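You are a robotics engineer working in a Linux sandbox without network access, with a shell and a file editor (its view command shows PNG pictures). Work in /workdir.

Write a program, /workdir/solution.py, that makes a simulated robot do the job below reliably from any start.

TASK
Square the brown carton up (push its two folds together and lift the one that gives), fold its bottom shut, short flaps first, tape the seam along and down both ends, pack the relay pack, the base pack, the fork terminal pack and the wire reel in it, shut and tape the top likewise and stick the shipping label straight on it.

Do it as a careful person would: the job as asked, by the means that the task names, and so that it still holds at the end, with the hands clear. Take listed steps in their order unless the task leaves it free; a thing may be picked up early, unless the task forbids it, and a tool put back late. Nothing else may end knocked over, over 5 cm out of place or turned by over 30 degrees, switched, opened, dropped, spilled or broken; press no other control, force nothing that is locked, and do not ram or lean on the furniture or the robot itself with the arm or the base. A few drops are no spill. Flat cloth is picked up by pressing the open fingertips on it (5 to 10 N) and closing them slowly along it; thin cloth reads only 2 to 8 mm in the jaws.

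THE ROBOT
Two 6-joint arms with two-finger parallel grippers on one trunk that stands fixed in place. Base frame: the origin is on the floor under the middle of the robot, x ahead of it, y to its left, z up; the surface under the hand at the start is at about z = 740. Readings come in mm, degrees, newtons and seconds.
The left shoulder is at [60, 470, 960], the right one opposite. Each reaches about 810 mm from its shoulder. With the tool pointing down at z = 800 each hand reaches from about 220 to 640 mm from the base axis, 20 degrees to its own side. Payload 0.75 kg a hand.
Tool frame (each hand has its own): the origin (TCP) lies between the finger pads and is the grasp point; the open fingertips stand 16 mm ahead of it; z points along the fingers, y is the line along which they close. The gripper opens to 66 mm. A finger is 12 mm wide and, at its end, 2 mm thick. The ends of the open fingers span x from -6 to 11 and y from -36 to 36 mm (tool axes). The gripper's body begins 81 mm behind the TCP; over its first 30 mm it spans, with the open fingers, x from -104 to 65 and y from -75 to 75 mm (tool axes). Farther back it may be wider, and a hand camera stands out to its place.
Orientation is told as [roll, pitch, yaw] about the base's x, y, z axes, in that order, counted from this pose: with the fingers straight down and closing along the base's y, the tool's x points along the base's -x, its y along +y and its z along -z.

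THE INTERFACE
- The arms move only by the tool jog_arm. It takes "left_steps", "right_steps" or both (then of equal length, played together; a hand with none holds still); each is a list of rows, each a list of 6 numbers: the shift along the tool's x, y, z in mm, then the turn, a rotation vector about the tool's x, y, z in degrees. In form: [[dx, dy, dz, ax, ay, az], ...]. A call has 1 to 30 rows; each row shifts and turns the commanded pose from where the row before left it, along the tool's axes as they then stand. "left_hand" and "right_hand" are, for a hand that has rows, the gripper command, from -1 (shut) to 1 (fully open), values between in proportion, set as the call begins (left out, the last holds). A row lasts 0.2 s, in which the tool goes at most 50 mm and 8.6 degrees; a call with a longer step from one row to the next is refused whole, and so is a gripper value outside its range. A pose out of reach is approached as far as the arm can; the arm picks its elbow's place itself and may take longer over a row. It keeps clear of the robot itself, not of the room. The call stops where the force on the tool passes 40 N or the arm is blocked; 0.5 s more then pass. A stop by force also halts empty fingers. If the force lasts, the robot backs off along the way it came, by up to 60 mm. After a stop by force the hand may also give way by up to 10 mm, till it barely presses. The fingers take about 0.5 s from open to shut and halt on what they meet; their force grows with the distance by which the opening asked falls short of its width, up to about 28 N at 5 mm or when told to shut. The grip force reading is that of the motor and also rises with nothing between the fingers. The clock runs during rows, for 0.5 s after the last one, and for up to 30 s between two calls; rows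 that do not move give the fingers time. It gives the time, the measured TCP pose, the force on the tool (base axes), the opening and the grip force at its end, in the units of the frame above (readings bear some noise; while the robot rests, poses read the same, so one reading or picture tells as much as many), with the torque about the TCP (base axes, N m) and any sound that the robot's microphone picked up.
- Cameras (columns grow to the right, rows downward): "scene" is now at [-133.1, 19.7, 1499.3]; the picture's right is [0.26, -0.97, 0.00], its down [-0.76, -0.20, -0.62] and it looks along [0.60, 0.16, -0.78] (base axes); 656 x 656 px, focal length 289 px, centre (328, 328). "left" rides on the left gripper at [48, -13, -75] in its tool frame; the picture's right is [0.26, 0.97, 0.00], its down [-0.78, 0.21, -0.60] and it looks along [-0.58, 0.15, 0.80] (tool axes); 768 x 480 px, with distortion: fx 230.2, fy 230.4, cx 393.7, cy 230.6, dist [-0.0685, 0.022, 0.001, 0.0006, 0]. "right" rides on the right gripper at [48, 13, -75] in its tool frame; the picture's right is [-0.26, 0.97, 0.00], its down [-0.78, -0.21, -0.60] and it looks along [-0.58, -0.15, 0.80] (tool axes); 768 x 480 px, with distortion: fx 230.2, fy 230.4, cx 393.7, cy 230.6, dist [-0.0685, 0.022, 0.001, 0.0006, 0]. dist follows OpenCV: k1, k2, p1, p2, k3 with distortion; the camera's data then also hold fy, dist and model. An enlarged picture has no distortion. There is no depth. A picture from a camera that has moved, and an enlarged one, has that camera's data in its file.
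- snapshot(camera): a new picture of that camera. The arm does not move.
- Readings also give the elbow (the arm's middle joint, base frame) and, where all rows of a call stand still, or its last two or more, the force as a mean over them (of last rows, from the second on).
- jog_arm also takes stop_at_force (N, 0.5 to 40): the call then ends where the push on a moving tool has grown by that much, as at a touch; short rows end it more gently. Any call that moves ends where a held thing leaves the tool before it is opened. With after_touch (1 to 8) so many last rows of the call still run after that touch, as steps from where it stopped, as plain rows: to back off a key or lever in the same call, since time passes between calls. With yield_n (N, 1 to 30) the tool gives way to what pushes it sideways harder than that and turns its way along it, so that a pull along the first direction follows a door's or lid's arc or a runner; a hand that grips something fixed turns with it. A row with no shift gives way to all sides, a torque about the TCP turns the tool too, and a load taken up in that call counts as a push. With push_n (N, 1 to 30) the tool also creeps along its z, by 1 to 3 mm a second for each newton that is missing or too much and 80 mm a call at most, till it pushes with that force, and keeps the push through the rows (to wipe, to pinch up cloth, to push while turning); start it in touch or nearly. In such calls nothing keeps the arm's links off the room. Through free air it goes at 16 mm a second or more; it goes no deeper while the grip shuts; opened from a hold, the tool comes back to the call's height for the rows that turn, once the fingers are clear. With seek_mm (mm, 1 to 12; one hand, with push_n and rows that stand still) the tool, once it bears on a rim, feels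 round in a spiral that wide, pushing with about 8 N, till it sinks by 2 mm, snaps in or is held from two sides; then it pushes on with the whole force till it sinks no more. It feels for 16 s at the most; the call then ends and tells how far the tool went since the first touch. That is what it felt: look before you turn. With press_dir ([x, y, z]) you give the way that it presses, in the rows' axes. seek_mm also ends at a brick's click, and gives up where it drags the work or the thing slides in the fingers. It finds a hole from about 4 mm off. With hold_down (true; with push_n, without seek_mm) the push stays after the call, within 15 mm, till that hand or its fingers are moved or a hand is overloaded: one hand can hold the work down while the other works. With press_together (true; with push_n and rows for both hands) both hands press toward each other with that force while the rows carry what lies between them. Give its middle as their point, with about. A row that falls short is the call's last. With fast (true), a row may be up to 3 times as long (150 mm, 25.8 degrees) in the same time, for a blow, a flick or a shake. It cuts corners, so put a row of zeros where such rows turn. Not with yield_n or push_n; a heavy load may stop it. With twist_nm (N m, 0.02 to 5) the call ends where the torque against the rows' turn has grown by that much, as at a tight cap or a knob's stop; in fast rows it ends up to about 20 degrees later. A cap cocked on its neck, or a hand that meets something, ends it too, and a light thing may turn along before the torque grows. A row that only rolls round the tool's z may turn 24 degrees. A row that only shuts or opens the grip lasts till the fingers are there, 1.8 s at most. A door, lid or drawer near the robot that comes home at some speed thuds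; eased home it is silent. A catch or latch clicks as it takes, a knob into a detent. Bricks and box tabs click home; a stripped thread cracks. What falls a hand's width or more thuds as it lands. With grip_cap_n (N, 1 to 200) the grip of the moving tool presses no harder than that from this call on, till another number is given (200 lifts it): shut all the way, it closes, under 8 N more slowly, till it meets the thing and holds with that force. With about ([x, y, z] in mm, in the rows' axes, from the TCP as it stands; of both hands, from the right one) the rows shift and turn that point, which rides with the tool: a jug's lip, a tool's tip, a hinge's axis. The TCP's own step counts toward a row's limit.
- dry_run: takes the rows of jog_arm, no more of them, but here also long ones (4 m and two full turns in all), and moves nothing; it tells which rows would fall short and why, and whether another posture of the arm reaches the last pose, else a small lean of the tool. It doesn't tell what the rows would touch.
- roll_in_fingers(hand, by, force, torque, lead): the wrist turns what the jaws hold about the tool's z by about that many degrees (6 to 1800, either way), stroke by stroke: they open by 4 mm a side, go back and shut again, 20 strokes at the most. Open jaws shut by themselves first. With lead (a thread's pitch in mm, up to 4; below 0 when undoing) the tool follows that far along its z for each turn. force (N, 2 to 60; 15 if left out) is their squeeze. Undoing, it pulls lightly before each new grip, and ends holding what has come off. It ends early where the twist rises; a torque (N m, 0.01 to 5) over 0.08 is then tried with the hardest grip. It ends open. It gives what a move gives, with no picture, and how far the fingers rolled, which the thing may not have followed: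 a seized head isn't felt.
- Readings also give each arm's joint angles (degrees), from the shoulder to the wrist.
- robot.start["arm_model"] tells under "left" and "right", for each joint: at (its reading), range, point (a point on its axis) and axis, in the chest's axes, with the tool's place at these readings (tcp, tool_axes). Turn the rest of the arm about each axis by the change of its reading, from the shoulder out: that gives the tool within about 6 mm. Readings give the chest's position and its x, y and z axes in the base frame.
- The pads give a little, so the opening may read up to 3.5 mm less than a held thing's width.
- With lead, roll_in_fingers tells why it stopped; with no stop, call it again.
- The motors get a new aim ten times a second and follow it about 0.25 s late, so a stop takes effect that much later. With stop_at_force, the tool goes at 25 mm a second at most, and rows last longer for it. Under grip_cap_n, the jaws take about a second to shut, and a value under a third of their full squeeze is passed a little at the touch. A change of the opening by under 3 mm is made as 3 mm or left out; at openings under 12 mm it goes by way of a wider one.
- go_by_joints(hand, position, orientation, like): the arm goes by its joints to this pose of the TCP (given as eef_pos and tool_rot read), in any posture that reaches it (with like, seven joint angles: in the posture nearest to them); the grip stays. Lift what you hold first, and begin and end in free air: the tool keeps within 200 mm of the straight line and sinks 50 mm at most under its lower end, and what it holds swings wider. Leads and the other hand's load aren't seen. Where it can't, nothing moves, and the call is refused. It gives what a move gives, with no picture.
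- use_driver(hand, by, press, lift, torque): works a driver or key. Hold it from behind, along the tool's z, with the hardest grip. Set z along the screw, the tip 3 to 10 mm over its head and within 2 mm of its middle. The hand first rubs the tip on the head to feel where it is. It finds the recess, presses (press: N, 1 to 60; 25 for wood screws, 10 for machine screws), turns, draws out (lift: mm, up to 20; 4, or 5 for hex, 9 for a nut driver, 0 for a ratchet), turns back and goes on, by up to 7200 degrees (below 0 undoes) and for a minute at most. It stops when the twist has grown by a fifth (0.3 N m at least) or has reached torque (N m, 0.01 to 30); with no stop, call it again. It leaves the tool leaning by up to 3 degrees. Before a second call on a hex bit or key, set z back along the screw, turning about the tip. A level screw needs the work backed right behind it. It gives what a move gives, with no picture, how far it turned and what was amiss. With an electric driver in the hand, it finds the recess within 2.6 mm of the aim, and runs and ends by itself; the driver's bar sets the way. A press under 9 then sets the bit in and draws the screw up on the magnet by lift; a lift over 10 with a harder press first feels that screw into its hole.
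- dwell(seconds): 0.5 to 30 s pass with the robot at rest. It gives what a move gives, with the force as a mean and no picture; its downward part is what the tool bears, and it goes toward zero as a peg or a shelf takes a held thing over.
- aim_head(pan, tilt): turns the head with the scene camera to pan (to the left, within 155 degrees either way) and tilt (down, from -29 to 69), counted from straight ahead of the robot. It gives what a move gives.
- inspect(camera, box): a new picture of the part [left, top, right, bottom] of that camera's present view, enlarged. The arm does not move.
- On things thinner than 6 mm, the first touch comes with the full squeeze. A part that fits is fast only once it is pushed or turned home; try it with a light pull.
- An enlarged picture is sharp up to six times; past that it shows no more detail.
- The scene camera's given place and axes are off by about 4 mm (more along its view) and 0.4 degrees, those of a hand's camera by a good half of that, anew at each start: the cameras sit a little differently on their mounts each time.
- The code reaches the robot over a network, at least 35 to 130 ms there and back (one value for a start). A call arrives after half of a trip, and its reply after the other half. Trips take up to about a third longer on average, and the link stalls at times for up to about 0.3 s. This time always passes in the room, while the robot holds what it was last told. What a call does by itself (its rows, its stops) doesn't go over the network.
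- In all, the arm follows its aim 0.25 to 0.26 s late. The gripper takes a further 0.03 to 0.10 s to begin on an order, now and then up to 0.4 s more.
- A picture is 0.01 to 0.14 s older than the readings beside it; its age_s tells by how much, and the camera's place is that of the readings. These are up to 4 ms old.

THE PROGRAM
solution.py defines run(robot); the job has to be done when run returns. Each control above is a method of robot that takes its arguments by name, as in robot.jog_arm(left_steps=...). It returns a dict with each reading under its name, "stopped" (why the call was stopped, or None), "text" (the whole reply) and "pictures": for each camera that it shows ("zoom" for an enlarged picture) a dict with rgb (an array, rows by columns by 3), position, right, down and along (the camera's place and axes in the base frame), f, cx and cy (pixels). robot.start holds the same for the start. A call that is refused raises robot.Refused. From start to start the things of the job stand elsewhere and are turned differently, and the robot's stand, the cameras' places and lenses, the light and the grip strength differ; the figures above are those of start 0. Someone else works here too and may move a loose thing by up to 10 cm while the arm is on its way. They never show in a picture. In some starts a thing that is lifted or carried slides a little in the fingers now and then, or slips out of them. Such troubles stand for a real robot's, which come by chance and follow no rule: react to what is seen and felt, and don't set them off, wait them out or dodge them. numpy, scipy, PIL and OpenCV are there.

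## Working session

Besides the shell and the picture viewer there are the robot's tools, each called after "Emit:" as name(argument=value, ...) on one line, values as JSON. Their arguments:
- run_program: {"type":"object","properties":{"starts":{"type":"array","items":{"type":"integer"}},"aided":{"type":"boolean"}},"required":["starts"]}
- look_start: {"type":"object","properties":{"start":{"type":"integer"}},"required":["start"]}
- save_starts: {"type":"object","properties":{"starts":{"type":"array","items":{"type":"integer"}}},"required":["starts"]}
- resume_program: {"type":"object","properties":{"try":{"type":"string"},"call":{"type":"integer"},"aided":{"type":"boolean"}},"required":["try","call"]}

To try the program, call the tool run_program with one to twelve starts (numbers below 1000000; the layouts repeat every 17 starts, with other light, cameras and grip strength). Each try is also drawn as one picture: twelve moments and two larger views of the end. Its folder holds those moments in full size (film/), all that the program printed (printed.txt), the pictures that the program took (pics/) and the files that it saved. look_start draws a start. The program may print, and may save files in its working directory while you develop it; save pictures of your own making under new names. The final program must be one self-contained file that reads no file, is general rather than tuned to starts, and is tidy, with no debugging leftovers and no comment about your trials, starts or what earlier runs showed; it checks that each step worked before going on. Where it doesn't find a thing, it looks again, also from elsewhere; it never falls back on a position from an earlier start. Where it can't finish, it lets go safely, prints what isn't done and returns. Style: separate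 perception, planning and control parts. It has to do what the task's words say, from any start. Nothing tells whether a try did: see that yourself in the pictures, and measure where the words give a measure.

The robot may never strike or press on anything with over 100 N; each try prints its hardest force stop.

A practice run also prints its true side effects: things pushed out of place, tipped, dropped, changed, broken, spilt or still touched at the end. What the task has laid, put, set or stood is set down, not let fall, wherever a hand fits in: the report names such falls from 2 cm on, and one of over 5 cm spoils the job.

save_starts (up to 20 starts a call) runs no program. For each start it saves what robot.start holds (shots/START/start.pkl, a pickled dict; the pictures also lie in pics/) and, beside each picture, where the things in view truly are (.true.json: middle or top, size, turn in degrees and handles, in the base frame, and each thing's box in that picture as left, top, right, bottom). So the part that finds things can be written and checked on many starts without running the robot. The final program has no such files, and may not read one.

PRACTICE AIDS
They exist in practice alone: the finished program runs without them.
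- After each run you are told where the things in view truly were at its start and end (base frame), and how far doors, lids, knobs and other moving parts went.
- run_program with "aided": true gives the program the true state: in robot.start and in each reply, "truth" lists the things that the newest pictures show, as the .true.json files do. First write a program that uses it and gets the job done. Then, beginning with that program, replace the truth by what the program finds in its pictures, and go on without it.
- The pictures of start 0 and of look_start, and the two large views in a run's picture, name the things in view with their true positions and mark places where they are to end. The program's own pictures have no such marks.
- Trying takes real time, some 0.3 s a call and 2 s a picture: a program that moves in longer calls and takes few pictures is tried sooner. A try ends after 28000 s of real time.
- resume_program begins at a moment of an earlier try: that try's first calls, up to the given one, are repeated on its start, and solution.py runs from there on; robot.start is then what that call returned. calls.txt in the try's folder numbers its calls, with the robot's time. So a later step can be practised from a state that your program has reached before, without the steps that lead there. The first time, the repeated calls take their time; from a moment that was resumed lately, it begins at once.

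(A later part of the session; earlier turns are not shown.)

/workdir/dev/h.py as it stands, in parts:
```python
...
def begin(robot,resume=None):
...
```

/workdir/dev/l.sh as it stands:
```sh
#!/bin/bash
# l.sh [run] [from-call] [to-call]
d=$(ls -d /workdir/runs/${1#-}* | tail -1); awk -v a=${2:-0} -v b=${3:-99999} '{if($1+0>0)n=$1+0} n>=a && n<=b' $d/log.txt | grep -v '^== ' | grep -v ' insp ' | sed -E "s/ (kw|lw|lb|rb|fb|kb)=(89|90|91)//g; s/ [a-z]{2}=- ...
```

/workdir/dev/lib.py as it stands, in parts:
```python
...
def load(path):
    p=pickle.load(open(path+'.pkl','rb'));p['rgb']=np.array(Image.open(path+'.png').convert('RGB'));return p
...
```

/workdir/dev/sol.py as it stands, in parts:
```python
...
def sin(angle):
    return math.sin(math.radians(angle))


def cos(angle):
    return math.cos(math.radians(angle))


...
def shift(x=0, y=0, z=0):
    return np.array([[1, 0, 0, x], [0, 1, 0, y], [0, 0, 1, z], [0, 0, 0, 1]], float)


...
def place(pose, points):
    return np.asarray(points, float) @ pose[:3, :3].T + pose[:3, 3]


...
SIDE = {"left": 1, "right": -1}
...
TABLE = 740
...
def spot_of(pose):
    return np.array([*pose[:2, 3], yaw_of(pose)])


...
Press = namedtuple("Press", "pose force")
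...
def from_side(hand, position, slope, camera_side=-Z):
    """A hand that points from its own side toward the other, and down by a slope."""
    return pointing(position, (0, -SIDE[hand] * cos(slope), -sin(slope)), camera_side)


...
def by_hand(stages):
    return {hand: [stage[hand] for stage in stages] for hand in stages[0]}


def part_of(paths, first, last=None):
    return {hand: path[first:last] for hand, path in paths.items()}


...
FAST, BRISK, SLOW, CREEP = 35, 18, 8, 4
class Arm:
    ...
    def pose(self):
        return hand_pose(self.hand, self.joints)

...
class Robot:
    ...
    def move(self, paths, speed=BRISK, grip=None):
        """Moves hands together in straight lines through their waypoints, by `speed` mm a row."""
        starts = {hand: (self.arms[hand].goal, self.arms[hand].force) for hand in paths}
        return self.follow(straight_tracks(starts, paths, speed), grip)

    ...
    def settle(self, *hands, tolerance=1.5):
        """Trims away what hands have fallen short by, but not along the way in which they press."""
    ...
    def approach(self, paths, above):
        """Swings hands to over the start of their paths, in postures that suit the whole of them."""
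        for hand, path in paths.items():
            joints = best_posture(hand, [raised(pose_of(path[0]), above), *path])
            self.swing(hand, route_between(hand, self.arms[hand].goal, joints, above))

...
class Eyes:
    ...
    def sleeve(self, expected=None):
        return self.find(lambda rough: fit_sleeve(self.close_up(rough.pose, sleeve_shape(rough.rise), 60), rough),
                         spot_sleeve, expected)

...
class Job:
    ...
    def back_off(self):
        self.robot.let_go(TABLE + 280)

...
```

```bash
cd /workdir; dev/l.sh - | cut -c1-150; cat src/30_perception.py src/35_finding.py
```

```text
   fit lying carton [371.3 -54.4   7.4   2. ] 0.77 0.94
171 t306 jog_ square_up:1869  l[355  79  38] o50 r[ 403 -312   40] o38 C[369 -58 742] y-83 t0
172 t307 jog_ square_up:1870  l[353  77  36] o50 r[ 406 -311   41] o38 C[369 -58 742] y-83 t0
173 t308 jog_ square_up:1870  l[354  77  36] o50 C[369 -58 742] y-83 t0
174 t312 jog_ square_up:1871  l[360  67   6] o49 r[ 403 -303    9] o38 C[369 -58 742] y-83 t0
175 t314 jog_ square_up:1872  r[ 397 -282   12] o41 C[366 -47 742] y-83 t0
176 t321 jog_ square_up:1873  r[ 385 -208  124] o38 C[368 -37 789] y-82 t26
177 t325 jog_ square_up:1873  r[ 404 -168  145] o41 C[373 -30 802] y-79 t33
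178 t334 dwel square_up:1874  C[373 -28 802] y-80 t33
179 t338 jog_ square_up:1875  l[354 199 196] o50 C[358  -3 801] y-80 t33
180 t341 jog_ square_up:1876  r[384 -45 129] o55 C[366 108 796] y-83 t30
181 t360 dwel square_up:1877  C[366 109 796] y-83 t30
182 t364 jog_ square_up:1879  r[ 381 -127  144] o38 C[358  29 797] y-82 t30 stopped in row 13 (right hand): the held thing left the tool; the commande
183 t369 jog_ square_up:1879  r[ 388 -255  222] o38 C[358  22 742] y-82 t0
   fit lying carton [255.4 -30.4   8.3  69. ] 0.47 0.64
   fit lying carton [360.6  26.1   8.3   2. ] 0.76 0.95
189 t375 jog_ square_up:1869  l[342 159  38] o50 r[ 401 -231   42] o38 C[358  22 742] y-82 t0
190 t376 jog_ square_up:1870  l[339 157  37] o50 r[ 400 -229   42] o38 C[358  22 742] y-82 t0
191 t378 jog_ square_up:1870  l[341 157  36] o50 r[ 395 -231   39] o38 C[358  22 742] y-82 t0
192 t379 jog_ square_up:1870  r[ 396 -231   40] o38 C[358  22 742] y-82 t0
193 t380 jog_ square_up:1870  r[ 396 -231   40] o38 C[358  22 742] y-82 t0
194 t384 jog_ square_up:1871  l[354 142  17] o50 r[ 393 -216    8] o38 C[358  22 742] y-82 t0
195 t386 jog_ square_up:1872  r[ 364 -173   15] o38 C[349  67 742] y-86 t0
196 t392 jog_ square_up:1873  r[ 370 -122  123] o38 C[349  71 742] y-86 t0
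197 t397 jog_ square_up:1873  r[368 -62 135] o38 C[349  71 742] y-86 t0
198 t406 dwel square_up:1874  C[349  71 742] y-86 t0
199 t410 jog_ square_up:1875  l[345 279 197] o50 C[349  71 742] y-86 t0
200 t413 jog_ square_up:1876  r[357  25  97] o38 C[349  71 742] y-86 t0
201 t432 dwel square_up:1877  C[349  71 742] y-86 t0
202 t438 jog_ square_up:1879  r[ 375 -169  209] o38 C[349  71 742] y-86 t0
203 t440 jog_ square_up:1879  r[ 375 -175  215] o38 C[349  71 742] y-86 t0
# ----------------------------------------------------------------------------------------------
# Perception: pictures, colours and outlines
# ----------------------------------------------------------------------------------------------

Layer = namedtuple("Layer", "evidence polygons")
Outline = namedtuple("Outline", "body first second share normals")
Fit = namedtuple("Fit", "values seen agreement")
HIDDEN = 0.15


def ramp(values, zero, one):
    return np.clip((values - zero) / (one - zero), 0, 1)


def camera_pose(picture):
    left, _, right = np.linalg.svd(np.column_stack([picture["right"], picture["down"], picture["along"]]))
    return make_pose(picture["position"], left @ right)


def sample(image, pixels, outside=0):
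    return cv2.remap(image, np.float32(pixels), None, cv2.INTER_LINEAR, borderValue=outside)


class View:
    """A picture with its camera's pose. `cast` is the colour in which that camera shows the grey table."""

    def __init__(self, picture, camera, cast=None):
        self.camera = camera
        self.focal = picture["f"]
        self.centre = np.array([picture["cx"], picture["cy"]]) - 0.5
        self.rgb = np.asarray(picture["rgb"])
        self.cast = cast

    def table_colour(self):
        grid = block(range(300, 600, 10), range(-600, 260, 10), (TABLE,))
        colours = sample(self.rgb, self.pixels(grid)[None])[0]
        paleness = colours.min(1)
        return np.median(colours[paleness >= np.percentile(paleness[paleness > 0], 70)], axis=0)

    def pixels(self, points, camera=None):
        local = place(inverse(self.camera if camera is None else camera), points)
        return local[..., :2] / np.maximum(local[..., 2:], 5) * self.focal + self.centre

    def points(self, pixels, height):
        """Where the rays through pixels meet a level plane."""
        rays = (np.asarray(pixels, float) - self.centre) / self.focal
        rays = np.concatenate([rays, np.ones_like(rays[..., :1])], -1) @ self.camera[:3, :3].T
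        return self.camera[:3, 3] + rays * (height - self.camera[2, 3]) / rays[..., 2:]

    def colours(self):
        """For each colour, how surely each pixel has it, from 0 to 1."""
        cast = self.table_colour() if self.cast is None else self.cast
        red, green, blue = np.moveaxis(np.float32((cv2.GaussianBlur(self.rgb, (0, 0), 0.8) + 3.0) / cast), -1, 0)
        light = np.maximum.reduce([red, green, blue])
        warm, cold = np.log(red / green), np.log(blue / green)
        vivid = np.log(light / np.minimum.reduce([red, green, blue]))
        return {
            "card": (ramp(warm - cold, 0.2, 0.36) * ramp(warm, 0.02, 0.1) * ramp(warm, 0.6, 0.5)
                     * ramp(cold, -0.06, -0.14) * ramp(cold, -1.0, -0.8) * ramp(light, 1.5, 1.3)),
            "red": ramp(warm + 0.6 * cold, 0.22, 0.42) * ramp(warm, 0.2, 0.4),
            "orange": ramp(warm - cold, 0.6, 0.8) * ramp(warm, 0.25, 0.32),
            "yellow": ramp(cold, -0.5, -0.9) * ramp(warm, 0.42, 0.34) * ramp(warm, -0.1, 0),
            "green": ramp(warm, -0.12, -0.3) * ramp(cold, 0, -0.12),
            "blue": ramp(cold - warm, 0.3, 0.55) * ramp(cold, 0.1, 0.2),
            "white": ramp(light, 0.55, 0.85) * ramp(vivid, 0.34, 0.2),
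            "dark": ramp(light, 0.5, 0.36) * ramp(vivid, 0.7, 0.5),
            "grey": ramp(light, 0.4, 0.5) * ramp(light, 1.45, 1.3) * ramp(vivid, 0.18, 0.12),
        }

    def evidence(self, *wanted, hiding=("dark",)):
        """1 where a pixel has a wanted colour, about 0 where it has one that may hide them, else -1."""
        shown = np.maximum.reduce([self.colours[name] for name in wanted])
        hidden = np.maximum.reduce([shown * 0] + [self.colours[name] for name in hiding])
        return shown + (1 - shown) * ((1 + HIDDEN) * hidden - 1)


def silhouette(polygons, size):
    mask = np.zeros(size, np.float32)
    for corners in np.clip(polygons, -20000, 20000):
        cv2.fillConvexPoly(mask, cv2.convexHull(np.int32(corners * 16)), 1, shift=4)
    return mask


def outline_points(outline, polygons):
    first, second = polygons[outline.body, outline.first], polygons[outline.body, outline.second]
    return first + (second - first) * outline.share[:, None]


def trace(polygons, size, spacing=6):
    """Points along the joint outline of projected convex bodies, as places on their edges."""
    rows = []
    for body, corners in enumerate(polygons):
        hull = cv2.convexHull(np.float32(corners), returnPoints=False).ravel()
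        for first, second in zip(hull, np.roll(hull, -1)):
            edge = corners[second] - corners[first]
            count = min(150, int(length(edge) / spacing + 0.6))
            rows += [(body, first, second, (k + 0.5) / count, *(edge[::-1] * (1, -1) / length(edge)))
                     for k in range(count)]
    rows = np.reshape(rows or [(0, 0, 0, 0, 1, 0)], (-1, 6))
    outline = Outline(*rows[:, :3].T.astype(int), rows[:, 3], rows[:, 4:])
    beyond = outline_points(outline, polygons) + outline.normals * np.reshape((2.5, 7), (2, 1, 1))
    free = sample(silhouette(polygons, size), beyond, outside=1).max(0) < 0.5
    return Outline(*(part[free] for part in outline))


def profiles(evidence, outline, points, reach):
    """The evidence along each normal of an outline, from inside to outside."""
    if not len(points):
        return np.zeros((0, 2 * reach + 1))
    return sample(evidence, points[:, None] + outline.normals[:, None] * np.arange(-reach, reach + 1)[:, None])


def find_edges(evidence, outline, points, reach):
    """How far out from each outline point the thing's edge is seen, and whether it is seen at all."""
    wide = 8
    sums = np.pad(np.cumsum(profiles(evidence, outline, points, reach + wide), 1), ((0, 0), (1, 0)))
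    middle = np.arange(wide, sums.shape[1] - wide)
    steps = [(2 * sums[:, middle] - sums[:, middle - width] - sums[:, middle + width]) / width for width in (wide, 3)]
    offsets = middle - reach - wide - 0.5
    score = steps[0] + steps[1] - 0.5 * np.abs(offsets) / (reach + 5)
    rows, best = np.arange(len(points)), np.clip(score.argmax(1), 1, len(middle) - 2)
    before, peak, after = (score[rows, best + k] for k in (-1, 0, 1))
    fraction = np.clip((after - before) / np.maximum(4 * peak - 2 * before - 2 * after, 1e-3), -0.5, 0.5)
    return offsets[best] + fraction, steps[0][rows, best] > 1.35


def judge(layers, values):
    """The share of the outlines that the pictures confirm, of all and of those that they show."""
    confirmed = refuted = total = 0
    for evidence, polygons in layers:
        outline = trace(polygons(values), evidence.shape)
        across = profiles(evidence, outline, outline_points(outline, polygons(values)), 6)
        inner, outer = across[:, :3].mean(1), across[:, -3:].mean(1)
        confirmed += np.sum((inner > 0.4) & (outer < -0.4))
        refuted += np.sum((inner < -0.4) | (outer > 0.5))
        total += len(inner)
    return Fit(values, confirmed / max(total, 1), confirmed / max(confirmed + refuted, 1))


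def fit_outlines(layers, guess, spread, reaches=(40, 25, 15, 8, 5, 5), noise=4.0):
    """Adjusts values, each held near its guess by its spread, until the outlines lie on the edges seen."""
    guess, spread = np.asarray(guess, float), np.asarray(spread, float)
    scaled = np.zeros(len(guess))
    for reach in reaches:
        values = guess + scaled * spread
        slopes, gaps = [], []
        for evidence, polygons in layers:
            outline = trace(polygons(values), evidence.shape)
            points = outline_points(outline, polygons(values))
            offsets, seen = find_edges(evidence, outline, points, reach)
            moves = [outline_points(outline, polygons(values + nudge)) - points for nudge in np.diag(spread / 100)]
            slopes.append((np.array(moves) * outline.normals).sum(2).T[seen] * 100)
            gaps.append(offsets[seen])
        slopes, gaps = np.vstack(slopes), np.concatenate(gaps)
        change = np.zeros(len(guess))
        for tolerance in reach / np.array([1, 2, 3, 4, 4]):
            weights = 1 / (1 + ((gaps - slopes @ change) / tolerance) ** 2) / noise ** 2
            change = np.linalg.solve(slopes.T * weights @ slopes + np.eye(len(guess)),
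                                     slopes.T * weights @ gaps - scaled)
        scaled += change
    return judge(layers, guess + scaled * spread)


def slide_to_match(view, evidence, shape, spot, within):
    """Slides a shape over the table to where it covers the most evidence; gives that amount and the place."""
    scale = 4
    small = cv2.resize(evidence, None, fx=1 / scale, fy=1 / scale, interpolation=cv2.INTER_AREA)
    spot = np.array(spot, float)
    for reach in (within, within / 4 + 10, 8):
        bodies = place(on_table(*spot), shape)
        middle = bodies.mean((0, 1))
        margin = math.ceil(reach * view.focal / length(middle - view.camera[:3, 3]) / scale)
        mask = silhouette((view.pixels(bodies) + 0.5) / scale - 0.5, small.shape)
        _, score, _, best = cv2.minMaxLoc(cv2.matchTemplate(np.pad(small, margin), mask, cv2.TM_CCORR))
        spot[:2] += (view.points(view.pixels(middle) + (np.array(best) - margin) * scale, middle[2]) - middle)[:2]
    return score, spot


def best_match(view, evidence, shape, spots, within):
    return max((slide_to_match(view, evidence, shape, spot, within) for spot in spots), key=lambda match: match[0])[1]


def fit_on_table(view, evidence, shape, spot):
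    layer = Layer(evidence, lambda values: view.pixels(place(on_table(*values), shape)))
    return fit_outlines([layer], spot, (30, 30, 30))


def calibrate(scene, spot, sightings, mounts):
    """The errors of the joints' readings and of the cameras' mounts, from many views of the flat carton."""
    def corrected(values):
        parts = dict(zip(("scene", "left", "right"), np.reshape(values[3:21], (3, 6))))
        return ({name: mounts[name] @ from_step(step) for name, step in parts.items()},
                dict(zip(SIDE, np.reshape(values[21:], (2, 6)))))

    def polygons(view, name, joints, values):
        true_mounts, offsets = corrected(values)
        carrier = hand_pose(name, joints + offsets[name]) if name in SIDE else np.eye(4)
        return view.pixels(place(on_table(*values[:3]), FLAT_CARTON), carrier @ true_mounts[name])

    layers = [Layer(view.evidence("card", hiding=MAY_HIDE_CARD), functools.partial(polygons, view, name, joints))
              for name, joints, view in [("scene", None, scene), *sightings]]
    spread = np.repeat((20, 4, 0.4, 1.8, 0.25, 1.8, 0.25, 0.8, 2.5, 0.8, 2.5), 3)
    fit = fit_outlines(layers, np.r_[spot, np.zeros(30)], spread, reaches=(90, 60, 40, 25, 15, 8, 5, 5))
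    return fit, *corrected(fit.values)


# ----------------------------------------------------------------------------------------------
# Perception: the things of the job
# ----------------------------------------------------------------------------------------------

Thing = namedtuple("Thing", "pose size")
Sleeve = namedtuple("Sleeve", "pose rise")
Bench = namedtuple("Bench", "near far left")
WIDE_REACHES = (50, 30, 20, 12, 8, 5)


def require(fit, what, seen=0.45, agreement=0.8):
    if fit.seen < seen or fit.agreement < agreement:
        raise Setback(f"the {what} is not seen as expected")
    return fit.values


def blobs(mask, least_area):
    contours, _ = cv2.findContours(np.uint8(mask), cv2.RETR_EXTERNAL, cv2.CHAIN_APPROX_SIMPLE)
    return [hull for hull in map(cv2.convexHull, contours) if cv2.contourArea(hull) >= least_area]


def filled(evidence):
    """Counts what a coloured rim encloses, such as a printed label, as part of the thing."""
    mask = np.zeros(evidence.shape, np.uint8)
    for hull in blobs(evidence > 0.5, 20):
        cv2.fillConvexPoly(mask, hull, 1)
    return np.where(cv2.erode(mask, np.ones((3, 3))) > 0, np.float32(1), evidence)


def without(view, evidence, bodies):
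    """The evidence with what belongs to other known bodies struck out."""
    mask = cv2.dilate(silhouette(view.pixels(bodies), evidence.shape), np.ones((9, 9)))
    return np.minimum(evidence, 1 - mask)


def find_bench(view, known):
    """The table's near and left edges, and the foot of the leaflet, which stands below its brown drawings."""
    xs, ys = np.arange(180, 420, 2), np.arange(-500, 600, 2)
    grey = sample(view.colours["grey"], view.pixels(block(xs, ys, (TABLE,))).reshape(len(xs), -1, 2))
    near = np.argmin(np.cumsum(grey[:, ys < 200].mean(1) - 0.42)[xs < 320])
    strip = grey[near + 3:near + 22, ys >= 0].mean(0)
    drawings = without(view, view.evidence("card", "orange"), known) > 0.5
    feet = [view.points(hull[:, 0], TABLE + 22) for hull in blobs(drawings, 100)]
    feet = [foot[:, 0].min() for foot in feet if foot[:, 0].min() > xs[near] + 340 and abs(foot[:, 1].mean()) < 480]
    return Bench(xs[near], min(feet, default=xs[near] + 390), 2 * np.argmax(np.cumsum(strip - 0.6)))


def spot_item(view, item, known):
    """The rough place of an item in a view of the whole table."""
    evidence = without(view, filled(view.evidence(item.colour, hiding=())), known)
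    shape = shape_of(drum(0, 0, item.size[1] / 2, (6, item.size[2])))
    score, spot = slide_to_match(view, np.maximum(evidence, -0.1), shape, (430, 50, 0), 420)
    if score < 3:
        raise Setback(f"nothing {item.colour} is in view")
    return on_table(*spot)


def fit_item(view, item, rough, carton=None):
    """An item's place in a close view, with its size as it lies. In a carton, the near end may hide part of it."""
    floor = rough[2, 3] - TABLE
    evidence = view.evidence(item.colour, hiding=() if item.is_round or carton else ("dark",))
    shown = 1 - silhouette(view.pixels(carton.bodies()[6:8]), evidence.shape) if carton else 1
    if item.is_round:
        ringed = evidence - cv2.blur(evidence, (45, 45)) + 2 * cv2.blur(view.colours["dark"], (45, 45)) * (evidence > 0)
        spot = best_match(view, evidence + ringed, REEL_DISC + floor * Z, [(*rough[:2, 3], 0)], 30)
        x, y, _ = require(fit_on_table(view, evidence * shown, REEL_DISC + floor * Z, spot), "reel")
        return Thing(on_table(x, y, 0, floor), item.size)
    evidence, fits = filled(evidence) * shown, {}
    spots = [spot_of(rough) + (0, 0, turn) for turn in ([0] if carton else range(0, 180, 15))]
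    for size in (item.size, *(tuple(np.take(item.size, order)) for order in ((0, 2, 1), (1, 2, 0)))):
        shape = box_shape(*size) + floor * Z
        fits[size] = fit_on_table(view, evidence, shape, best_match(view, evidence, shape, spots, 40))
    size = max(fits, key=lambda size: fits[size].agreement + (0.3 if carton else 0.1) * (size == item.size))
    return Thing(on_table(*require(fits[size], f"{item.colour} pack", 0.2 if carton else 0.45, 0.7), floor), size)


def colour_share(view, colour, points):
    return float(sample(view.colours[colour], view.pixels(points)[None]).mean())


def shows_in_carton(view, item, carton):
    mouth = place(carton.rim, block(range(-60, HALF_LENGTH, 2), range(4 - HALF_WIDTH, HALF_WIDTH - 4, 2), (0,)))
    return colour_share(view, item.colour, mouth) > 0.008


def spot_feeder(view):
    behind_base = silhouette(view.pixels(shape_of(block((330, 900), (-900, 700), (TABLE,)))), view.rgb.shape[:2])
    return on_table(*best_match(view, view.colours["dark"] * behind_base - 0.25, FEEDER, [(560, 80, 0)], 220))


def label_evidence(view):
    return cv2.morphologyEx(view.evidence("white", hiding=()), cv2.MORPH_CLOSE, np.ones((7, 7)))


def fit_fed_label(view, rough):
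    """The label on its feeder; its x points from the overhanging end to the other."""
    spots = [(*rough[:2, 3], yaw) for yaw in range(-40, 41, 10)]
    feeder = best_match(view, view.colours["dark"] - 0.25, FEEDER, spots, 50)
    return on_table(*require(fit_on_table(view, label_evidence(view), FED_LABEL, feeder), "label", agreement=0.7))


def spot_gun(view):
    spots = [(480, -550, yaw) for yaw in range(-180, 180, 15)]
    return on_table(*best_match(view, view.evidence("red", "orange"), GUN + GUN_HEIGHT * Z, spots, 300), GUN_HEIGHT)


def fit_lying_gun(view, rough):
    evidence, shape = view.evidence("red", "orange"), GUN + GUN_HEIGHT * Z
    spot = best_match(view, evidence, shape, [(*rough[:2, 3], yaw_of(rough) + a) for a in (-12, 0, 12)], 30)
    return on_table(*require(fit_on_table(view, evidence, shape, spot), "tape gun", 0.3, 0.7), GUN_HEIGHT)


def fit_held_gun(view, rough):
    layer = Layer(view.evidence("red", "orange"),
                  lambda values: view.pixels(place(rough @ shift(-50) @ from_step(values) @ shift(50), GUN_WITH_TAPE)))
    fit = fit_outlines([layer], np.zeros(6), (8, 3, 10, 6, 8, 2), (120, 80, *WIDE_REACHES))
    return rough @ shift(-50) @ from_step(require(fit, "tape gun in the hand", 0.4, 0.75)) @ shift(50)


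def spot_sleeve(view):
    """The rough place of the lying carton and the rise of its short walls."""
    evidence = view.evidence("card", hiding=())
    matches = [(*slide_to_match(view, evidence, sleeve_shape(rise), (400, -120, yaw), 300), rise)
               for rise in (FLAT_RISE, 30, 60, 90) for yaw in range(-60, 61, 12)]
    _, spot, rise = max(matches, key=lambda match: match[0])
    return Sleeve(on_table(*spot), rise)


def fit_sleeve(view, rough):
    layer = Layer(view.evidence("card", hiding=MAY_HIDE_CARD),
                  lambda values: view.pixels(place(on_table(*values[:3]), sleeve_shape(values[3]))))
    _, spot = slide_to_match(view, layer.evidence, sleeve_shape(rough.rise), spot_of(rough.pose), 40)
    fit = fit_outlines([layer], (*spot, rough.rise), (30, 30, 20, 1 + abs(rough.rise) / 3), WIDE_REACHES)
    *spot, rise = require(fit, "lying carton", 0.4, 0.65)
    return Sleeve(on_table(*spot), rise)


def spot_carton(view, carton):
    shape = carton._replace(pose=np.eye(4)).bodies()
    spots = [spot_of(carton.pose) + (0, 0, turn) for turn in range(-90, 90, 12)]
    return carton._replace(pose=on_table(*best_match(view, view.evidence("card", hiding=()), shape, spots, 200)))


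def fit_carton(view, rough):
    """The standing carton's place, and the angles of those flaps that show in its outline."""
    def fitted(values):
        return Carton(on_table(*values[:3]), rough.is_upright, tuple(values[4:]))

    def fit_from(guess):
        _, spot = slide_to_match(view, layer.evidence, guess._replace(pose=np.eye(4)).bodies(), spot_of(guess.pose), 30)
        spread = (20, 20, 15, 3, *(2 if angle > 70 else 15 for angle in guess.flaps))
        return fit_outlines([layer], (*spot, 90, *guess.flaps), spread, WIDE_REACHES)

    layer = Layer(view.evidence("card", "orange", hiding=MAY_HIDE_CARD),
                  lambda values: view.pixels(fitted(values).bodies(values[3])))
    fit = fit_from(rough)
    if fit.agreement < 0.8:
        others = [fit_from(rough.with_long_flaps(*angles))
                  for angles in ((-40, -40), (0, 0), (0, 54), (54, 0), (54, 54), (90, 90))]
        fit = max([fit, *others], key=lambda other: other.agreement + 0.06 * (other is fit))
    return fitted(require(fit, "carton", 0.35, 0.7))


def tape_gaps(view, carton):
    """The number of places on the seam and the near end that are no yellower than the card beside them."""
    def yellowness(x, ys, z):
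        red, _, blue = np.median(sample(view.rgb, view.pixels(place(carton.rim, block((x,), ys, (z,))))[None])[0], 0)
        return math.log((red + 3) / (blue + 3))

    places = [(x, CARD / 2) for x in range(-102, 103, 12)] + [(-HALF_LENGTH - CARD, z) for z in (-12, -24, -36)]
    return sum(yellowness(x, range(-14, 15), z) - yellowness(x, np.r_[-55:-36, 36:55], z) < 0.2 for x, z in places)


def fit_stuck_label(view, carton):
    """The label's pose on the carton's top."""
    top = place(carton.rim, box_shape(2 * HALF_LENGTH, 2 * HALF_WIDTH, CARD / 2))
    evidence = label_evidence(view) * silhouette(view.pixels(top), view.rgb.shape[:2])
    height = top[..., 2].max() - TABLE
    spot = best_match(view, evidence, LABEL + height * Z, [spot_of(carton.pose)], 60)
    return on_table(*require(fit_on_table(view, evidence, LABEL + height * Z, spot), "stuck label", 0.4, 0.7), height)
```

```bash
cd /workdir; for r in 004_start15 005_start15 006_start10 007_start3 018_start15; do echo "## $r"; ls runs/$r | tr '\n' ' '; echo; cut -c1-200 runs/$r/printed.txt | head -22; done
```

```text
## 004_start15
a0.pkl a0.png a20.pkl a20.png a50.pkl a50.png a90.pkl a90.png calls.txt film film.png log.pkl pics printed.txt solution.py 
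[array([ 47.2,  45.7,  79.8,  60.3,  33.6, -88.8]), array([  47.2,   45.7,   79.8, -119.7,  -33.6,   91.2])] [array([ -15.4,   20.9,  119.8,   36.7,   54.2, -131.2]), array([ -15.4,   20.9,  119.8, -1
#1 above t4 l p[399.2 -43.4 821.2] e[-0.8 -4.7  9.9] re[-0.5 -0.2 -0.3] F[ 1.  -1.5  3.1] o40.0  
#1 above t4 r p[ 405.4 -461.6  817.3] e[5.4 1.4 3.5] re[ 0.4 -0.4 -0.5] F[ 1.2 -0.8  2.9] o40.0  
#3 z760 t6 l p[398.1 -40.5 775.3] e[-1.9 -1.8  4. ] re[-0.1  0.2 -0. ] F[-4.8  4.8  5.3] o40.0  
#3 z760 t6 r p[ 402.2 -460.5  776.4] e[2.2 2.5 2.6] re[ 0.5 -0.3 -0.6] F[-0.3 -0.4  3.3] o40.0  
#4 z750 t7 l p[398.  -40.4 764.5] e[-2.  -1.7  3.2] re[-0.1  0.  -0.3] F[-6.5  5.9  5.4] o40.0  
#4 z750 t7 r p[ 402.  -458.2  768.9] e[2.  4.8 5.1] re[ 0.6 -0.6  0. ] F[-1.7  1.7  6.7] o39.8  
#5 z745 t8 l p[398.7 -41.3 762.1] e[-1.3 -2.6  5.8] re[-0.3 -0.1 -0.3] F[-7.6  7.3  7.7] o39.8  
#5 z745 t8 r p[ 402.1 -457.6  764.7] e[2.1 5.4 5.9] re[ 0.6 -0.6  0. ] F[-5.   1.7 10.4] o39.6  
#6 z740 t9 l p[400.1 -41.3 761.9] e[ 0.1 -2.6 10.6] re[-0.8 -0.2 -0.3] F[-9.9 13.2 13.8] o40.4  
#6 z740 t9 r p[ 403.7 -457.6  764.3] e[ 3.7  5.4 10.5] re[ 0.8 -1.1  0.1] F[-9.   1.6 20.1] o39.2  
#7 z735 t10 l p[401.1 -41.5 761.9] e[ 1.1 -2.8 15.6] re[-1.3 -0.2 -0.3] F[-9.4 12.7 17.4] o41.0  
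#7 z735 t10 r p[ 407.1 -458.1  763.7] e[ 7.1  4.9 14.9] re[ 0.8 -1.8  0.1] F[-10.9   0.7  25.8] o39.0  
#9 in t12 l p[410.7 -49.5 761.7] e[10.7  4.2 13.4] re[-1.  -0.4  0.6] F[-11.1  19.2  15.2] o40.8  
#9 in t12 r p[ 410.  -445.   760.4] e[10.  -2.   9.6] re[ 0.5 -2.  -0.4] F[-1.6 -2.3 15. ] o39.6  
   carton C[400.0, -175.0, 742.0] y-90.0 t0 ftf=0 kbf=0 ktf=0 kw=178 lbf=0 ltf=0 lw=2 rbf=-0
#10 in t13 l p[414.4 -52.8 761.8] e[14.4  7.9 13.5] re[-0.9 -0.5  0.8] F[-12.2  21.7  17.4] o40.8  
#10 in t13 r p[ 412.4 -445.8  759.6] e[ 12.4 -11.8   8.8] re[-0.1 -2.6 -1.1] F[ 1.  -9.5 14.9] o39.6  
   carton C[402.0, -176.0, 742.0] y-90.0 t0 fbf=0 ftf=0 ktf=0 kw=178 lbf=0 ltf=0 lw=2 rbf=-0
#11 a5 t14 r p[ 407.3 -446.1  761.6] e[  7.3 -10.9  -1.7] re[-0.2 -1.3 -1.2] F[ 5.1 -9.9 -3.9] o40.0  
   carton C[403.0, -176.0, 742.0] y-91.0 t0 ftf=0 kbf=0 ktf=0 kw=178 lbf=0 ltf=0 lw=2 rbf=-0
#12 a10 t15 r p[ 404.  -445.6  771.7] e[  4.  -11.4  -4. ] re[-0.2 -0.7 -1.3] F[ 6.  -9.3 -6.5] o40.0  
## 005_start15
a0.png a20.png a50.png a90.png b0.pkl b0.png b1.pkl b1.png calls.txt film film.png log.pkl pics printed.txt solution.py 
#23 rel t36 r p[ 397.7 -442.8  914.8] e[-2.3  5.2  1. ] re[ 0.8  0.1 -0.1] F[-6.8  3.3 -0.1] o40.0  
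   carton C[402.0, -189.0, 742.0] y-90.0 t0 fbf=0 ftf=0 kbf=0 ktf=0 kw=144 lbf=-0 ltf=-0 lw=36 rbf=-0
   carton C[402.0, -189.0, 742.0] y-90.0 t0 fbf=0 ftf=0 kbf=0 ktf=0 kw=144 lbf=-0 ltf=-0 lw=36 rbf=-0
   carton C[402.0, -189.0, 742.0] y-90.0 t0 fbf=0 ftf=0 kbf=0 ktf=0 kw=144 lbf=-0 ltf=-0 lw=36 rbf=-0
#28 again t64 l p[407.9 -60.3 762.8] e[ 7.9 -3.1 11.2] re[-0.9 -0.6  0.6] F[ 1.1 -1.4  5.6] o40.2  
#28 again t64 r p[ 395.8 -301.9  888.7] e[-4.2  1.1 -5.1] re[0.  1.  0.1] F[-1.3 -1.3 -4.3] o40.0  
   carton C[402.0, -189.0, 742.0] y-90.0 t0 fbf=0 ftf=0 kbf=0 ktf=0 kw=144 lbf=-0 ltf=-0 lw=36 rbf=-0
#29 over t65 r p[ 398.6 -277.   891. ] e[-1.4  1.   2.2] re[ 0.2 -0.1 -0.1] F[-7.  -3.8  1.5] o40.0  
   carton C[402.0, -189.0, 742.0] y-90.0 t0 fbf=0 ftf=0 kbf=0 ktf=0 kw=144 lbf=-0 ltf=-0 lw=36 rbf=-0
   carton C[402.0, -189.0, 742.0] y-90.0 t0 fbf=0 ftf=0 kbf=0 ktf=0 kw=144 lbf=-0 ltf=-0 lw=36 rbf=-0
#31 over t73 r p[ 400.1 -259.5  889.7] e[ 0.1 -1.5  0.9] re[ 0.2 -0.  -0.1] F[-7.1 -3.5  1. ] o40.0  
   carton C[402.0, -189.0, 742.0] y-90.0 t0 fbf=0 ftf=0 kbf=0 ktf=0 kw=144 lbf=-0 ltf=-0 lw=36 rbf=-0
   carton C[402.0, -189.0, 742.0] y-90.0 t0 fbf=0 ftf=0 kbf=0 ktf=0 kw=144 lbf=-0 ltf=-0 lw=36 rbf=-0
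#33 over t83 r p[ 399.7 -239.5  889.8] e[-0.3 -1.5  1. ] re[ 0.2 -0.  -0.2] F[-7.7 -3.5  1. ] o40.0  
   carton C[402.0, -189.0, 742.0] y-90.0 t0 fbf=0 ftf=0 kbf=0 ktf=0 kw=144 lbf=-0 ltf=-0 lw=36 rbf=-0
   carton C[402.0, -189.0, 742.0] y-90.0 t0 fbf=0 ftf=0 kbf=0 ktf=0 kw=144 lbf=-0 ltf=-0 lw=36 rbf=-0
## 006_start10
b0.pkl b0.png calls.txt film film.png log.pkl pics printed.txt s0.pkl s0.png s1.pkl s1.png solution.py 
#1 on t4 r p[465.7 -90.7 773.2] e[-0.2  4.3  7.9] re[ 0.8 -0.3  0. ] F[-2.3 -0.9  6.5] o65.8  
#2 press t5 r p[467.7 -89.2 772.5] e[ 1.8  5.8 19.2] re[ 1.3 -0.8 -0.1] F[-9.1 -7.8 17.4] o65.3  
#3 drag t8 r p[436.9 -83.1 773.7] e[26.9 -3.3 20.4] re[ 2.4 -2.  -2.9] F[12.4  3.5 12. ] o65.1  
   carton C[449.0, -10.0, 742.0] y-96.0 t0 fbf=0 ftf=0 kbf=0 ktf=0 kw=178 lbf=0 ltf=0 lw=2
#7 above t22 l p[450.  121.4 766.8] e[ 0.6 -4.4 10.5] re[-0.5 -0.5 -0.6] F[-13.7   7.2  14.7] o40.0  
#7 above t22 r p[ 397.4 -296.2  765.9] e[0.3 4.1 4.1] re[ 1.2 -0.3  0.2] F[-1.   0.6  4.7] o40.0  
#8 in t24 l p[457.7 109.8 759.9] e[11.6 10.8  8.6] re[-0.5 -0.4  0.9] F[-11.2  12.3  12.4] o39.3  
#8 in t24 r p[ 406.9 -284.6  756.9] e[  6.3 -13.1   3.1] re[ 0.8 -0.4 -1.9] F[ -7.3 -13.1   9.9] o40.0  
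#10 up t31 r p[ 406.5 -197.4  881.3] e[-3.6 -2.9 -5.5] re[0.2 0.8 0.1] F[-1.6 -1.7 -3.9] o40.0  
   carton C[434.0, -17.0, 742.0] y-97.0 t0 fbf=0 ftf=0 kbf=0 ktf=0 kw=178 lbf=0 ltf=0 lw=2
   carton C[434.0, -17.0, 742.0] y-97.0 t0 fbf=0 kbf=0 ktf=0 kw=178 lbf=0 ltf=0 lw=2
[array([ 73.9,  45.8,  97.7, -94.8,  29.9, 126.8]), array([ 73.9,  45.8,  97.7,  85.2, -29.9, -53.2])]
#14 pin t41 l p[303.8 126.6 834.7] e[ -5.5 152.9  83.9] re[ -0.2   1.4 -22.9] F[ 2.9 -0.6  4.2] o40.0  
#14 pin t41 r p[ 397.9 -306.7  776.5] e[0.1 5.5 2.7] re[ 1.1 -0.5  0.3] F[1.7 1.  3.6] o40.0  
## 007_start3
calls.txt film film.png fit.pkl l00.pkl l00.png l01.pkl l01.png l02.pkl l02.png l03.pkl l03.png l04.pkl l04.png l05.pkl l05.png l06.pkl l06.png l07.pkl l07.png l08.pkl l08.png l09.pkl l09.png l10.pkl l10.png l11.pkl l11.png l12.pkl l12.png l13.pkl l13.png l14.pkl l14.png l15.pkl l15.png l16.pkl l16.png l17.pkl l17.png l18.pkl l18.png l19.pkl l19.png l20.pkl l20.png l21.pkl l21.png log.pkl pics printed.txt s0.pkl s0.png solution.py z0.pkl z0.png 
left 21 [ 20.4 -11.  129.5  38.5  35.4 -90.7] [ 18.6  -5.7 122.4 -10.9  -0.7 -99.1]
Traceback (most recent call last):
  File "solution.py", line 20, in run
    b.play({h:path});q=q1
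    ~~~~~~^^^^^^^^^^
  File "/workdir/dev/lib.py", line 108, in play
    r=s.call('jog_arm',**a)
  File "/workdir/dev/lib.py", line 86, in call
    r=getattr(s.robot,name)(**kw);s.n+=1;s.take(r)
Refused: row 1 steps farther than a row can; nothing moved
## 018_start15
a0.pkl a0.png a1.pkl a1.png a2.pkl a2.png a3.pkl a3.png a4.pkl a4.png a5.pkl a5.png calls.txt film film.png log.pkl pics printed.txt solution.py 
#1 pre t3 l p[396.8 -50.2 875.2] e[-2.7 -1.2  1.4] re[ 0.3 -0.1  0.1] F[-9.5 11.   0.2] o50.0
#1 pre t3 r p[ 397.5 -456.7  871.8] e[-2.   4.6  0.5] re[ 0.5  0.1 -0. ] F[-6.2  3.1  1.4] o18.4
  ! 2 ['stopped in row 10 (right hand): the force on the tool passed its limit at 50 N (the readings are from after the stop); the commanded pose is now the measured one']
#2 down t6 l p[397.3 -48.8 766.4] e[0. 0. 0.] re[0. 0. 0.] F[ 4.9 -5.7 -5.3] o50.0
#2 down t6 r p[ 414.1 -460.2  795.5] e[0. 0. 0.] re[0. 0. 0.] F[ 5.5 -1.5 -1.2] o18.4
  ! 4 ['stopped in row 11 (right hand): the force on the tool passed its limit at 52 N (the readings are from after the stop); the commanded pose is now the measured one']
#4 in t9 r p[ 423.6 -447.6  791.8] e[0. 0. 0.] re[0. 0. 0.] F[-2.   2.  -0.2] o18.4
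   carton C[400.0, -175.0, 742.0] y-90.0 t0 fbf=0 ftf=0 ktf=0 kw=178 lbf=0 ltf=0 lw=2 rbf=-0
  ! 6 ['stopped in row 10 (right hand): the force on the tool passed its limit at 40 N (the readings are from after the stop); the commanded pose is now the measured one']
#6 up t12 r p[ 424.8 -442.5  791.3] e[0. 0. 0.] re[0. 0. 0.] F[ 1.   0.1 -0.9] o18.4
   carton C[400.0, -175.0, 742.0] y-90.0 t0 fbf=0 ftf=0 ktf=0 kw=178 lbf=0 ltf=0 lw=2 rbf=-0
#8 up t18 r p[ 400.2 -348.3  872.2] e[ 0.7 -7.5 -4.3] re[-0.2  0.5 -0.5] F[ 6.4 -0.9 -4.7] o18.4
   carton C[400.0, -175.0, 742.0] y-90.0 t0 fbf=0 ftf=0 kbf=0 ktf=0 kw=178 lbf=0 ltf=0 lw=2 rbf=-0
   carton C[400.0, -175.0, 742.0] y-90.0 t0 fbf=0 ftf=0 kbf=0 ktf=0 kw=178 lw=2 rbf=-0
#11 over t24 r p[ 396.6 -303.4  877.5] e[-2.9 -8.5 -8.1] re[-0.6  1.  -0.7] F[-0.1 -1.2 -6.3] o18.4
   carton C[400.0, -175.0, 742.0] y-90.0 t0 fbf=0 ftf=0 kbf=0 ktf=0 kw=178 lbf=0 ltf=0 lw=2 rbf=-0
#12 over t27 r p[ 398.6 -256.7  876.2] e[-0.9 -7.9 -2.7] re[-0.3  0.1 -0.6] F[-6.2 -3.8  1.1] o18.4
   carton C[400.0, -175.0, 742.0] y-90.0 t0 fbf=0 ftf=0 kbf=0 ktf=0 kw=178 lbf=0 ltf=0 lw=2 rbf=-0
#13 over t29 r p[ 400.5 -208.5  847.6] e[ 1.  -9.4 -2.1] re[-0.6 -0.1 -0.8] F[-6.7 -4.8  1.7] o18.4
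   carton C[400.0, -175.0, 742.0] y-90.0 t0 fbf=0 ftf=0 kbf=0 ktf=0 kw=178 lbf=0 ltf=0 lw=2 rbf=-0
#16 back t37 r p[ 395.6 -408.   938.2] e[-3.9 -1.7 -6.6] re[ 0.   0.9 -0.4] F[ 0.4  1.4 -5.2] o18.4
   carton C[400.0, -175.0, 742.0] y-90.0 t0 kbf=0 ktf=0 kw=178 lbf=0 ltf=0 lw=2 rbf=-0
```

```bash
cd /workdir; for r in 004_start15 006_start10 008_start10; do echo "## $r"; grep -E "^#[0-9]+ .* r p|carton" runs/$r/printed.txt | sed -E 's/ re\[[^]]*\]//; s/ (f|k|l|r)[bt]f=-?[0-9]+//g; s/ kw=[0-9]+//; s/ o[0-9.]+ *$//' | tail -n +8 | tr -s ' ' | cut -c1-90 | tr '\n' '|' | sed 's/|#/\n#/g' | head -22; echo; done; python3 - <<'EOF'
import pickle,sys
sys.path.insert(0,'/workdir/dev');import h
j,n,t,tag=pickle.load(open('/workdir/runs/089_start8/ck_183.pkl','rb'))
for k in ('brown carton','brown carton left wall'): print(t[k])
EOF
```

```text
## 004_start15
 carton C[400.0, -175.0, 742.0] y-90.0 t0 lw=2
#10 in t13 r p[ 412.4 -445.8 759.6] e[ 12.4 -11.8 8.8] F[ 1. -9.5 14.9]| carton C[402.0, -176.0, 742.0] y-90.0 t0 lw=2
#11 a5 t14 r p[ 407.3 -446.1 761.6] e[ 7.3 -10.9 -1.7] F[ 5.1 -9.9 -3.9]| carton C[403.0, -176.0, 742.0] y-91.0 t0 lw=2
#12 a10 t15 r p[ 404. -445.6 771.7] e[ 4. -11.4 -4. ] F[ 6. -9.3 -6.5]| carton C[403.0, -176.0, 745.0] y-91.0 t2 lw=2
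#13 a20 t17 r p[ 403.8 -444.3 797.6] e[ 3.8 -15.3 -2.7] F[ 1.9 -10.4 -5.7]| carton C[403.0, -176.0, 752.0] y-91.0 t6 lw=2
#15 a35 t20 r p[ 404.7 -439. 832.5] e[ 4.7 -25.8 -2.5] F[ -0.3 -15.1 -3.9]| carton C[403.0, -175.0, 763.0] y-90.0 t11 lw=2
#16 a50 t22 r p[ 403. -402.2 864.5] e[ 3. -13.6 -0.2] F[-0.8 -8.8 0.7]| carton C[403.0, -179.0, 742.0] y-91.0 t0 lw=46
#18 a65 t24 r p[ 405.3 -370.3 888.8] e[ 5.3 -13.9 2. ] F[-2.2 -8.4 5.6]| carton C[403.0, -180.0, 742.0] y-91.0 t0 lw=62
#19 a80 t27 r p[ 405.9 -327.3 905. ] e[ 5.9 -8.2 6.4] F[-2.8 -5.1 7.1]| carton C[403.0, -181.0, 742.0] y-91.0 t0 lw=80
#20 a90 t28 r p[ 403.9 -298.2 907.8] e[ 3.9 -5.2 7. ] F[-4.3 -3.5 5.7]| carton C[402.0, -185.0, 742.0] y-92.0 t0 lw=93|
## 006_start10
 carton C[434.0, -17.0, 742.0] y-97.0 t0 lw=2| carton C[434.0, -17.0, 742.0] y-97.0 t0 lw=2
#14 pin t41 r p[ 397.9 -306.7 776.5] e[0.1 5.5 2.7] F[1.7 1. 3.6]|
## 008_start10
 carton C[437.0, 60.0, 753.0] y-95.0 t6 lw=48
#18 over t53 r p[437.3 -76. 902.2] e[ 10.7 -13.2 21.1] F[-13.5 -19.7 21.9]| carton C[443.0, 56.0, 742.0] y-93.0 t0 lw=78
#21 back t56 r p[ 413.1 -136.4 903.7] e[0. 0. 0.] F[1. 0.7 0.1] o26.7 stopped in row 9 (ri| carton C[434.0, 62.0, 756.0] y-96.0 t7 lw=44 rw=44
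#23 75 t61 r p[417.8 -89.6 888.2] e[-0.9 -3.5 -4.2] F[-4.6 -3.2 -0.9]| carton C[433.0, 62.0, 742.0] y-97.0 t0 lw=27 rw=27
#24 over t63 r p[426.6 -25.6 897. ] e[ 1.2 -3.1 0.1] F[-9. -8.3 0.6]| carton C[433.0, 62.0, 742.0] y-97.0 t0 lw=27 rw=27
#25 over t66 r p[436.7 54.6 858.2] e[ 3. -2.2 -0.9] F[-12.2 -17.4 -0.4]| carton C[433.0, 62.0, 742.0] y-97.0 t0 lw=27
#27 back t73 r p[ 409. -188.1 917.6] e[ 1.4 3.6 -3.1] F[ 8.4 3.4 -4.9]| carton C[433.0, 62.0, 742.0] y-97.0 t0 lw=27
#29 75 t80 r p[ 425.8 -115.6 885.4] e[ 11.9 -20. -7. ] F[ -6.4 -16.3 0. ]| carton C[437.0, 61.0, 745.0] y-96.0 t1 lw=60
#30 over t83 r p[428.6 -41.6 898.6] e[0. 0. 0.] F[-1.8 -3.2 -0.9] o25.8 stopped in row 9 (| carton C[430.0, 10.0, 742.0] y-97.0 t0 lw=114
#31 over t86 r p[461.2 14.4 883.8] e[0. 0. 0.] F[11.3 10.1 4.1] o26.0 stopped in row 14 (r| carton C[459.0, 28.0, 757.0] y-94.0 t8 lw=135
#34 back t88 r p[474.8 33. 884.8] e[ 73.9 234. -35.9] F[ 3.4 -5.6 8.6]| carton C[468.0, 41.0, 756.0] y-93.0 t7 lw=135 rw=135
#36 75 t91 r p[472.1 30. 884.5] e[ 5.4 13.9 25.4] F[ -3.8 -13.8 8.2]| carton C[468.0, 41.0, 756.0] y-93.0 t7 lw=135 rw=135
#37 over t94 r p[431.9 -24.7 902.8] e[-30.6 38.8 5.9] F[ 9.7 9.6 -2.6]| carton C[440.0, 36.0, 742.0] y-99.0 t0 lw=109 rw=109
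#38 over t97 r p[470.1 29.5 886.5] e[ 1.3 -26.8 90.7] F[ -3.1 -13.7 19.2]| carton C[463.0, 28.0, 752.0] y-93.0 t5 lw=135 rw=135
#41 back t99 r p[469.7 28.8 884.5] e[ 16.1 262.3 -36.2] F[ 1.5 -7.5 8.4]| carton C[464.0, 29.0, 752.0] y-93.0 t5 lw=135 rw=135|
{'name': 'brown carton', 'centre': [358.0, 22.0, 742.0], 'size': [220.0, 101.0, 4.0], 'yaw': -82.0, 'tilt': 0, 'foot_top_z': [740.0, 744.0], 'n': 183}
{'name': 'brown carton left wall', 'centre': [353.0, 57.0, 748.0], 'moves': 'turns', 'axis': [-0.99, -0.14, 0.0], 'pivot': [364.0, -18.0, 749.0], 'now': 2.0, 'shut_open': [90.0, 0.0], 'n': 183}
```

```bash
cd /workdir
cat > dev/x.py <<'EOF'
from h import *
def stance(hand,pose,y,slope,kind,z=0,o=50):
    s=SIDE[hand]
    if kind=='pad':
        return pose@from_side(hand,(0,y-s*o/2*sin(slope),z+.5+o/2*abs(cos(slope))),slope,-X)
    if kind=='back':
        return pose@from_side(hand,(0,y+s*2,z+1),slope,-X)
    P=from_side(hand,(0,0,0),slope,s*Y if kind=='n' else -s*Y)
    c=place(P,[(-6,0,0),(6,0,0)])
    return pose@shift(0,y+s*6*sin(slope),z-c[:,2].min())@P
def trial(job,spy,L,R,forces=(5,9,13,18),lift=14):
    r=job.robot;job.sleeve=sl=job.eyes.sleeve(job.sleeve);ey=sl.pose[:3,1]
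    st={'left':stance('left',sl.pose,111,*L),'right':stance('right',sl.pose,-261,*R)}
    paths={h:[shift(*s*o*ey+u*Z)@st[h] for o,u in ((18,40),(12,5),(9,0),(2,0))] for h,s in SIDE.items()}
    paths={h:[*p[:2],*(Press(q,-2*Z*(len(k)<3 or not k[2])) for q in p[2:])] for (h,p),k in zip(paths.items(),(L,R))}
    r.approach(paths,TABLE+60)
    r.move(part_of(paths,0,1),grip={h:0.1 if k[1]=='back' else 50 for h,k in zip(SIDE,(L,R))});r.settle(*SIDE);r.move(paths,CREEP)
    o=f'{L} {R} z '+' '.join(f'{(r.arms[h].pose-st[h])[2,3]:.1f}' for h in SIDE)+': '
    def state():
        t=spy.truth;w=[(t[k]['n'],180-t[k]['now'] if 'back' in k else t[k]['now']) for k in t if k.endswith('wall')]
        return max(w)[1],t['brown carton']['tilt']
    def at(f,up): return {'left':Press(st['left'],-.8*f*ey-2*Z),'right':Press(shift(z=up)@st['right'],f*ey+(1 if up else -1)*Z)}
    r.move(by_hand([at(forces[0],0),at(forces[0],0),at(forces[0],0)]),CREEP)
    for f in forces:
        r.move(by_hand([at(f,lift)]),CREEP);a,t=state();o+=f' {f}N:{a:.1f}/t{t}'
        if a>3: break
    r.move(by_hand([at(0,lift)]),BRISK)
    r.move(part_of(paths,0,1));print(o,'rest',state(),np.round(spot_of(sl.pose)))
EOF
cat > solution.py <<'EOF'
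import sys; sys.path.insert(0,'/workdir/dev'); from x import *
def run(robot):
    job,spy,_=begin(robot,('088_start8',167))
    for L,R in (((42,'n'),(72,'n')),((42,'n'),(86,'n')),((72,'n'),(57,'pad')),((72,'n'),(72,'n')),((72,'n'),(86,'n')),((72,'n'),(82,'pad')),((82,'pad'),(82,'pad'))):
        try: trial(job,spy,L,R)
        except Setback as e: print(L,R,e);job.back_off()
EOF
```

```text
(no output)
```

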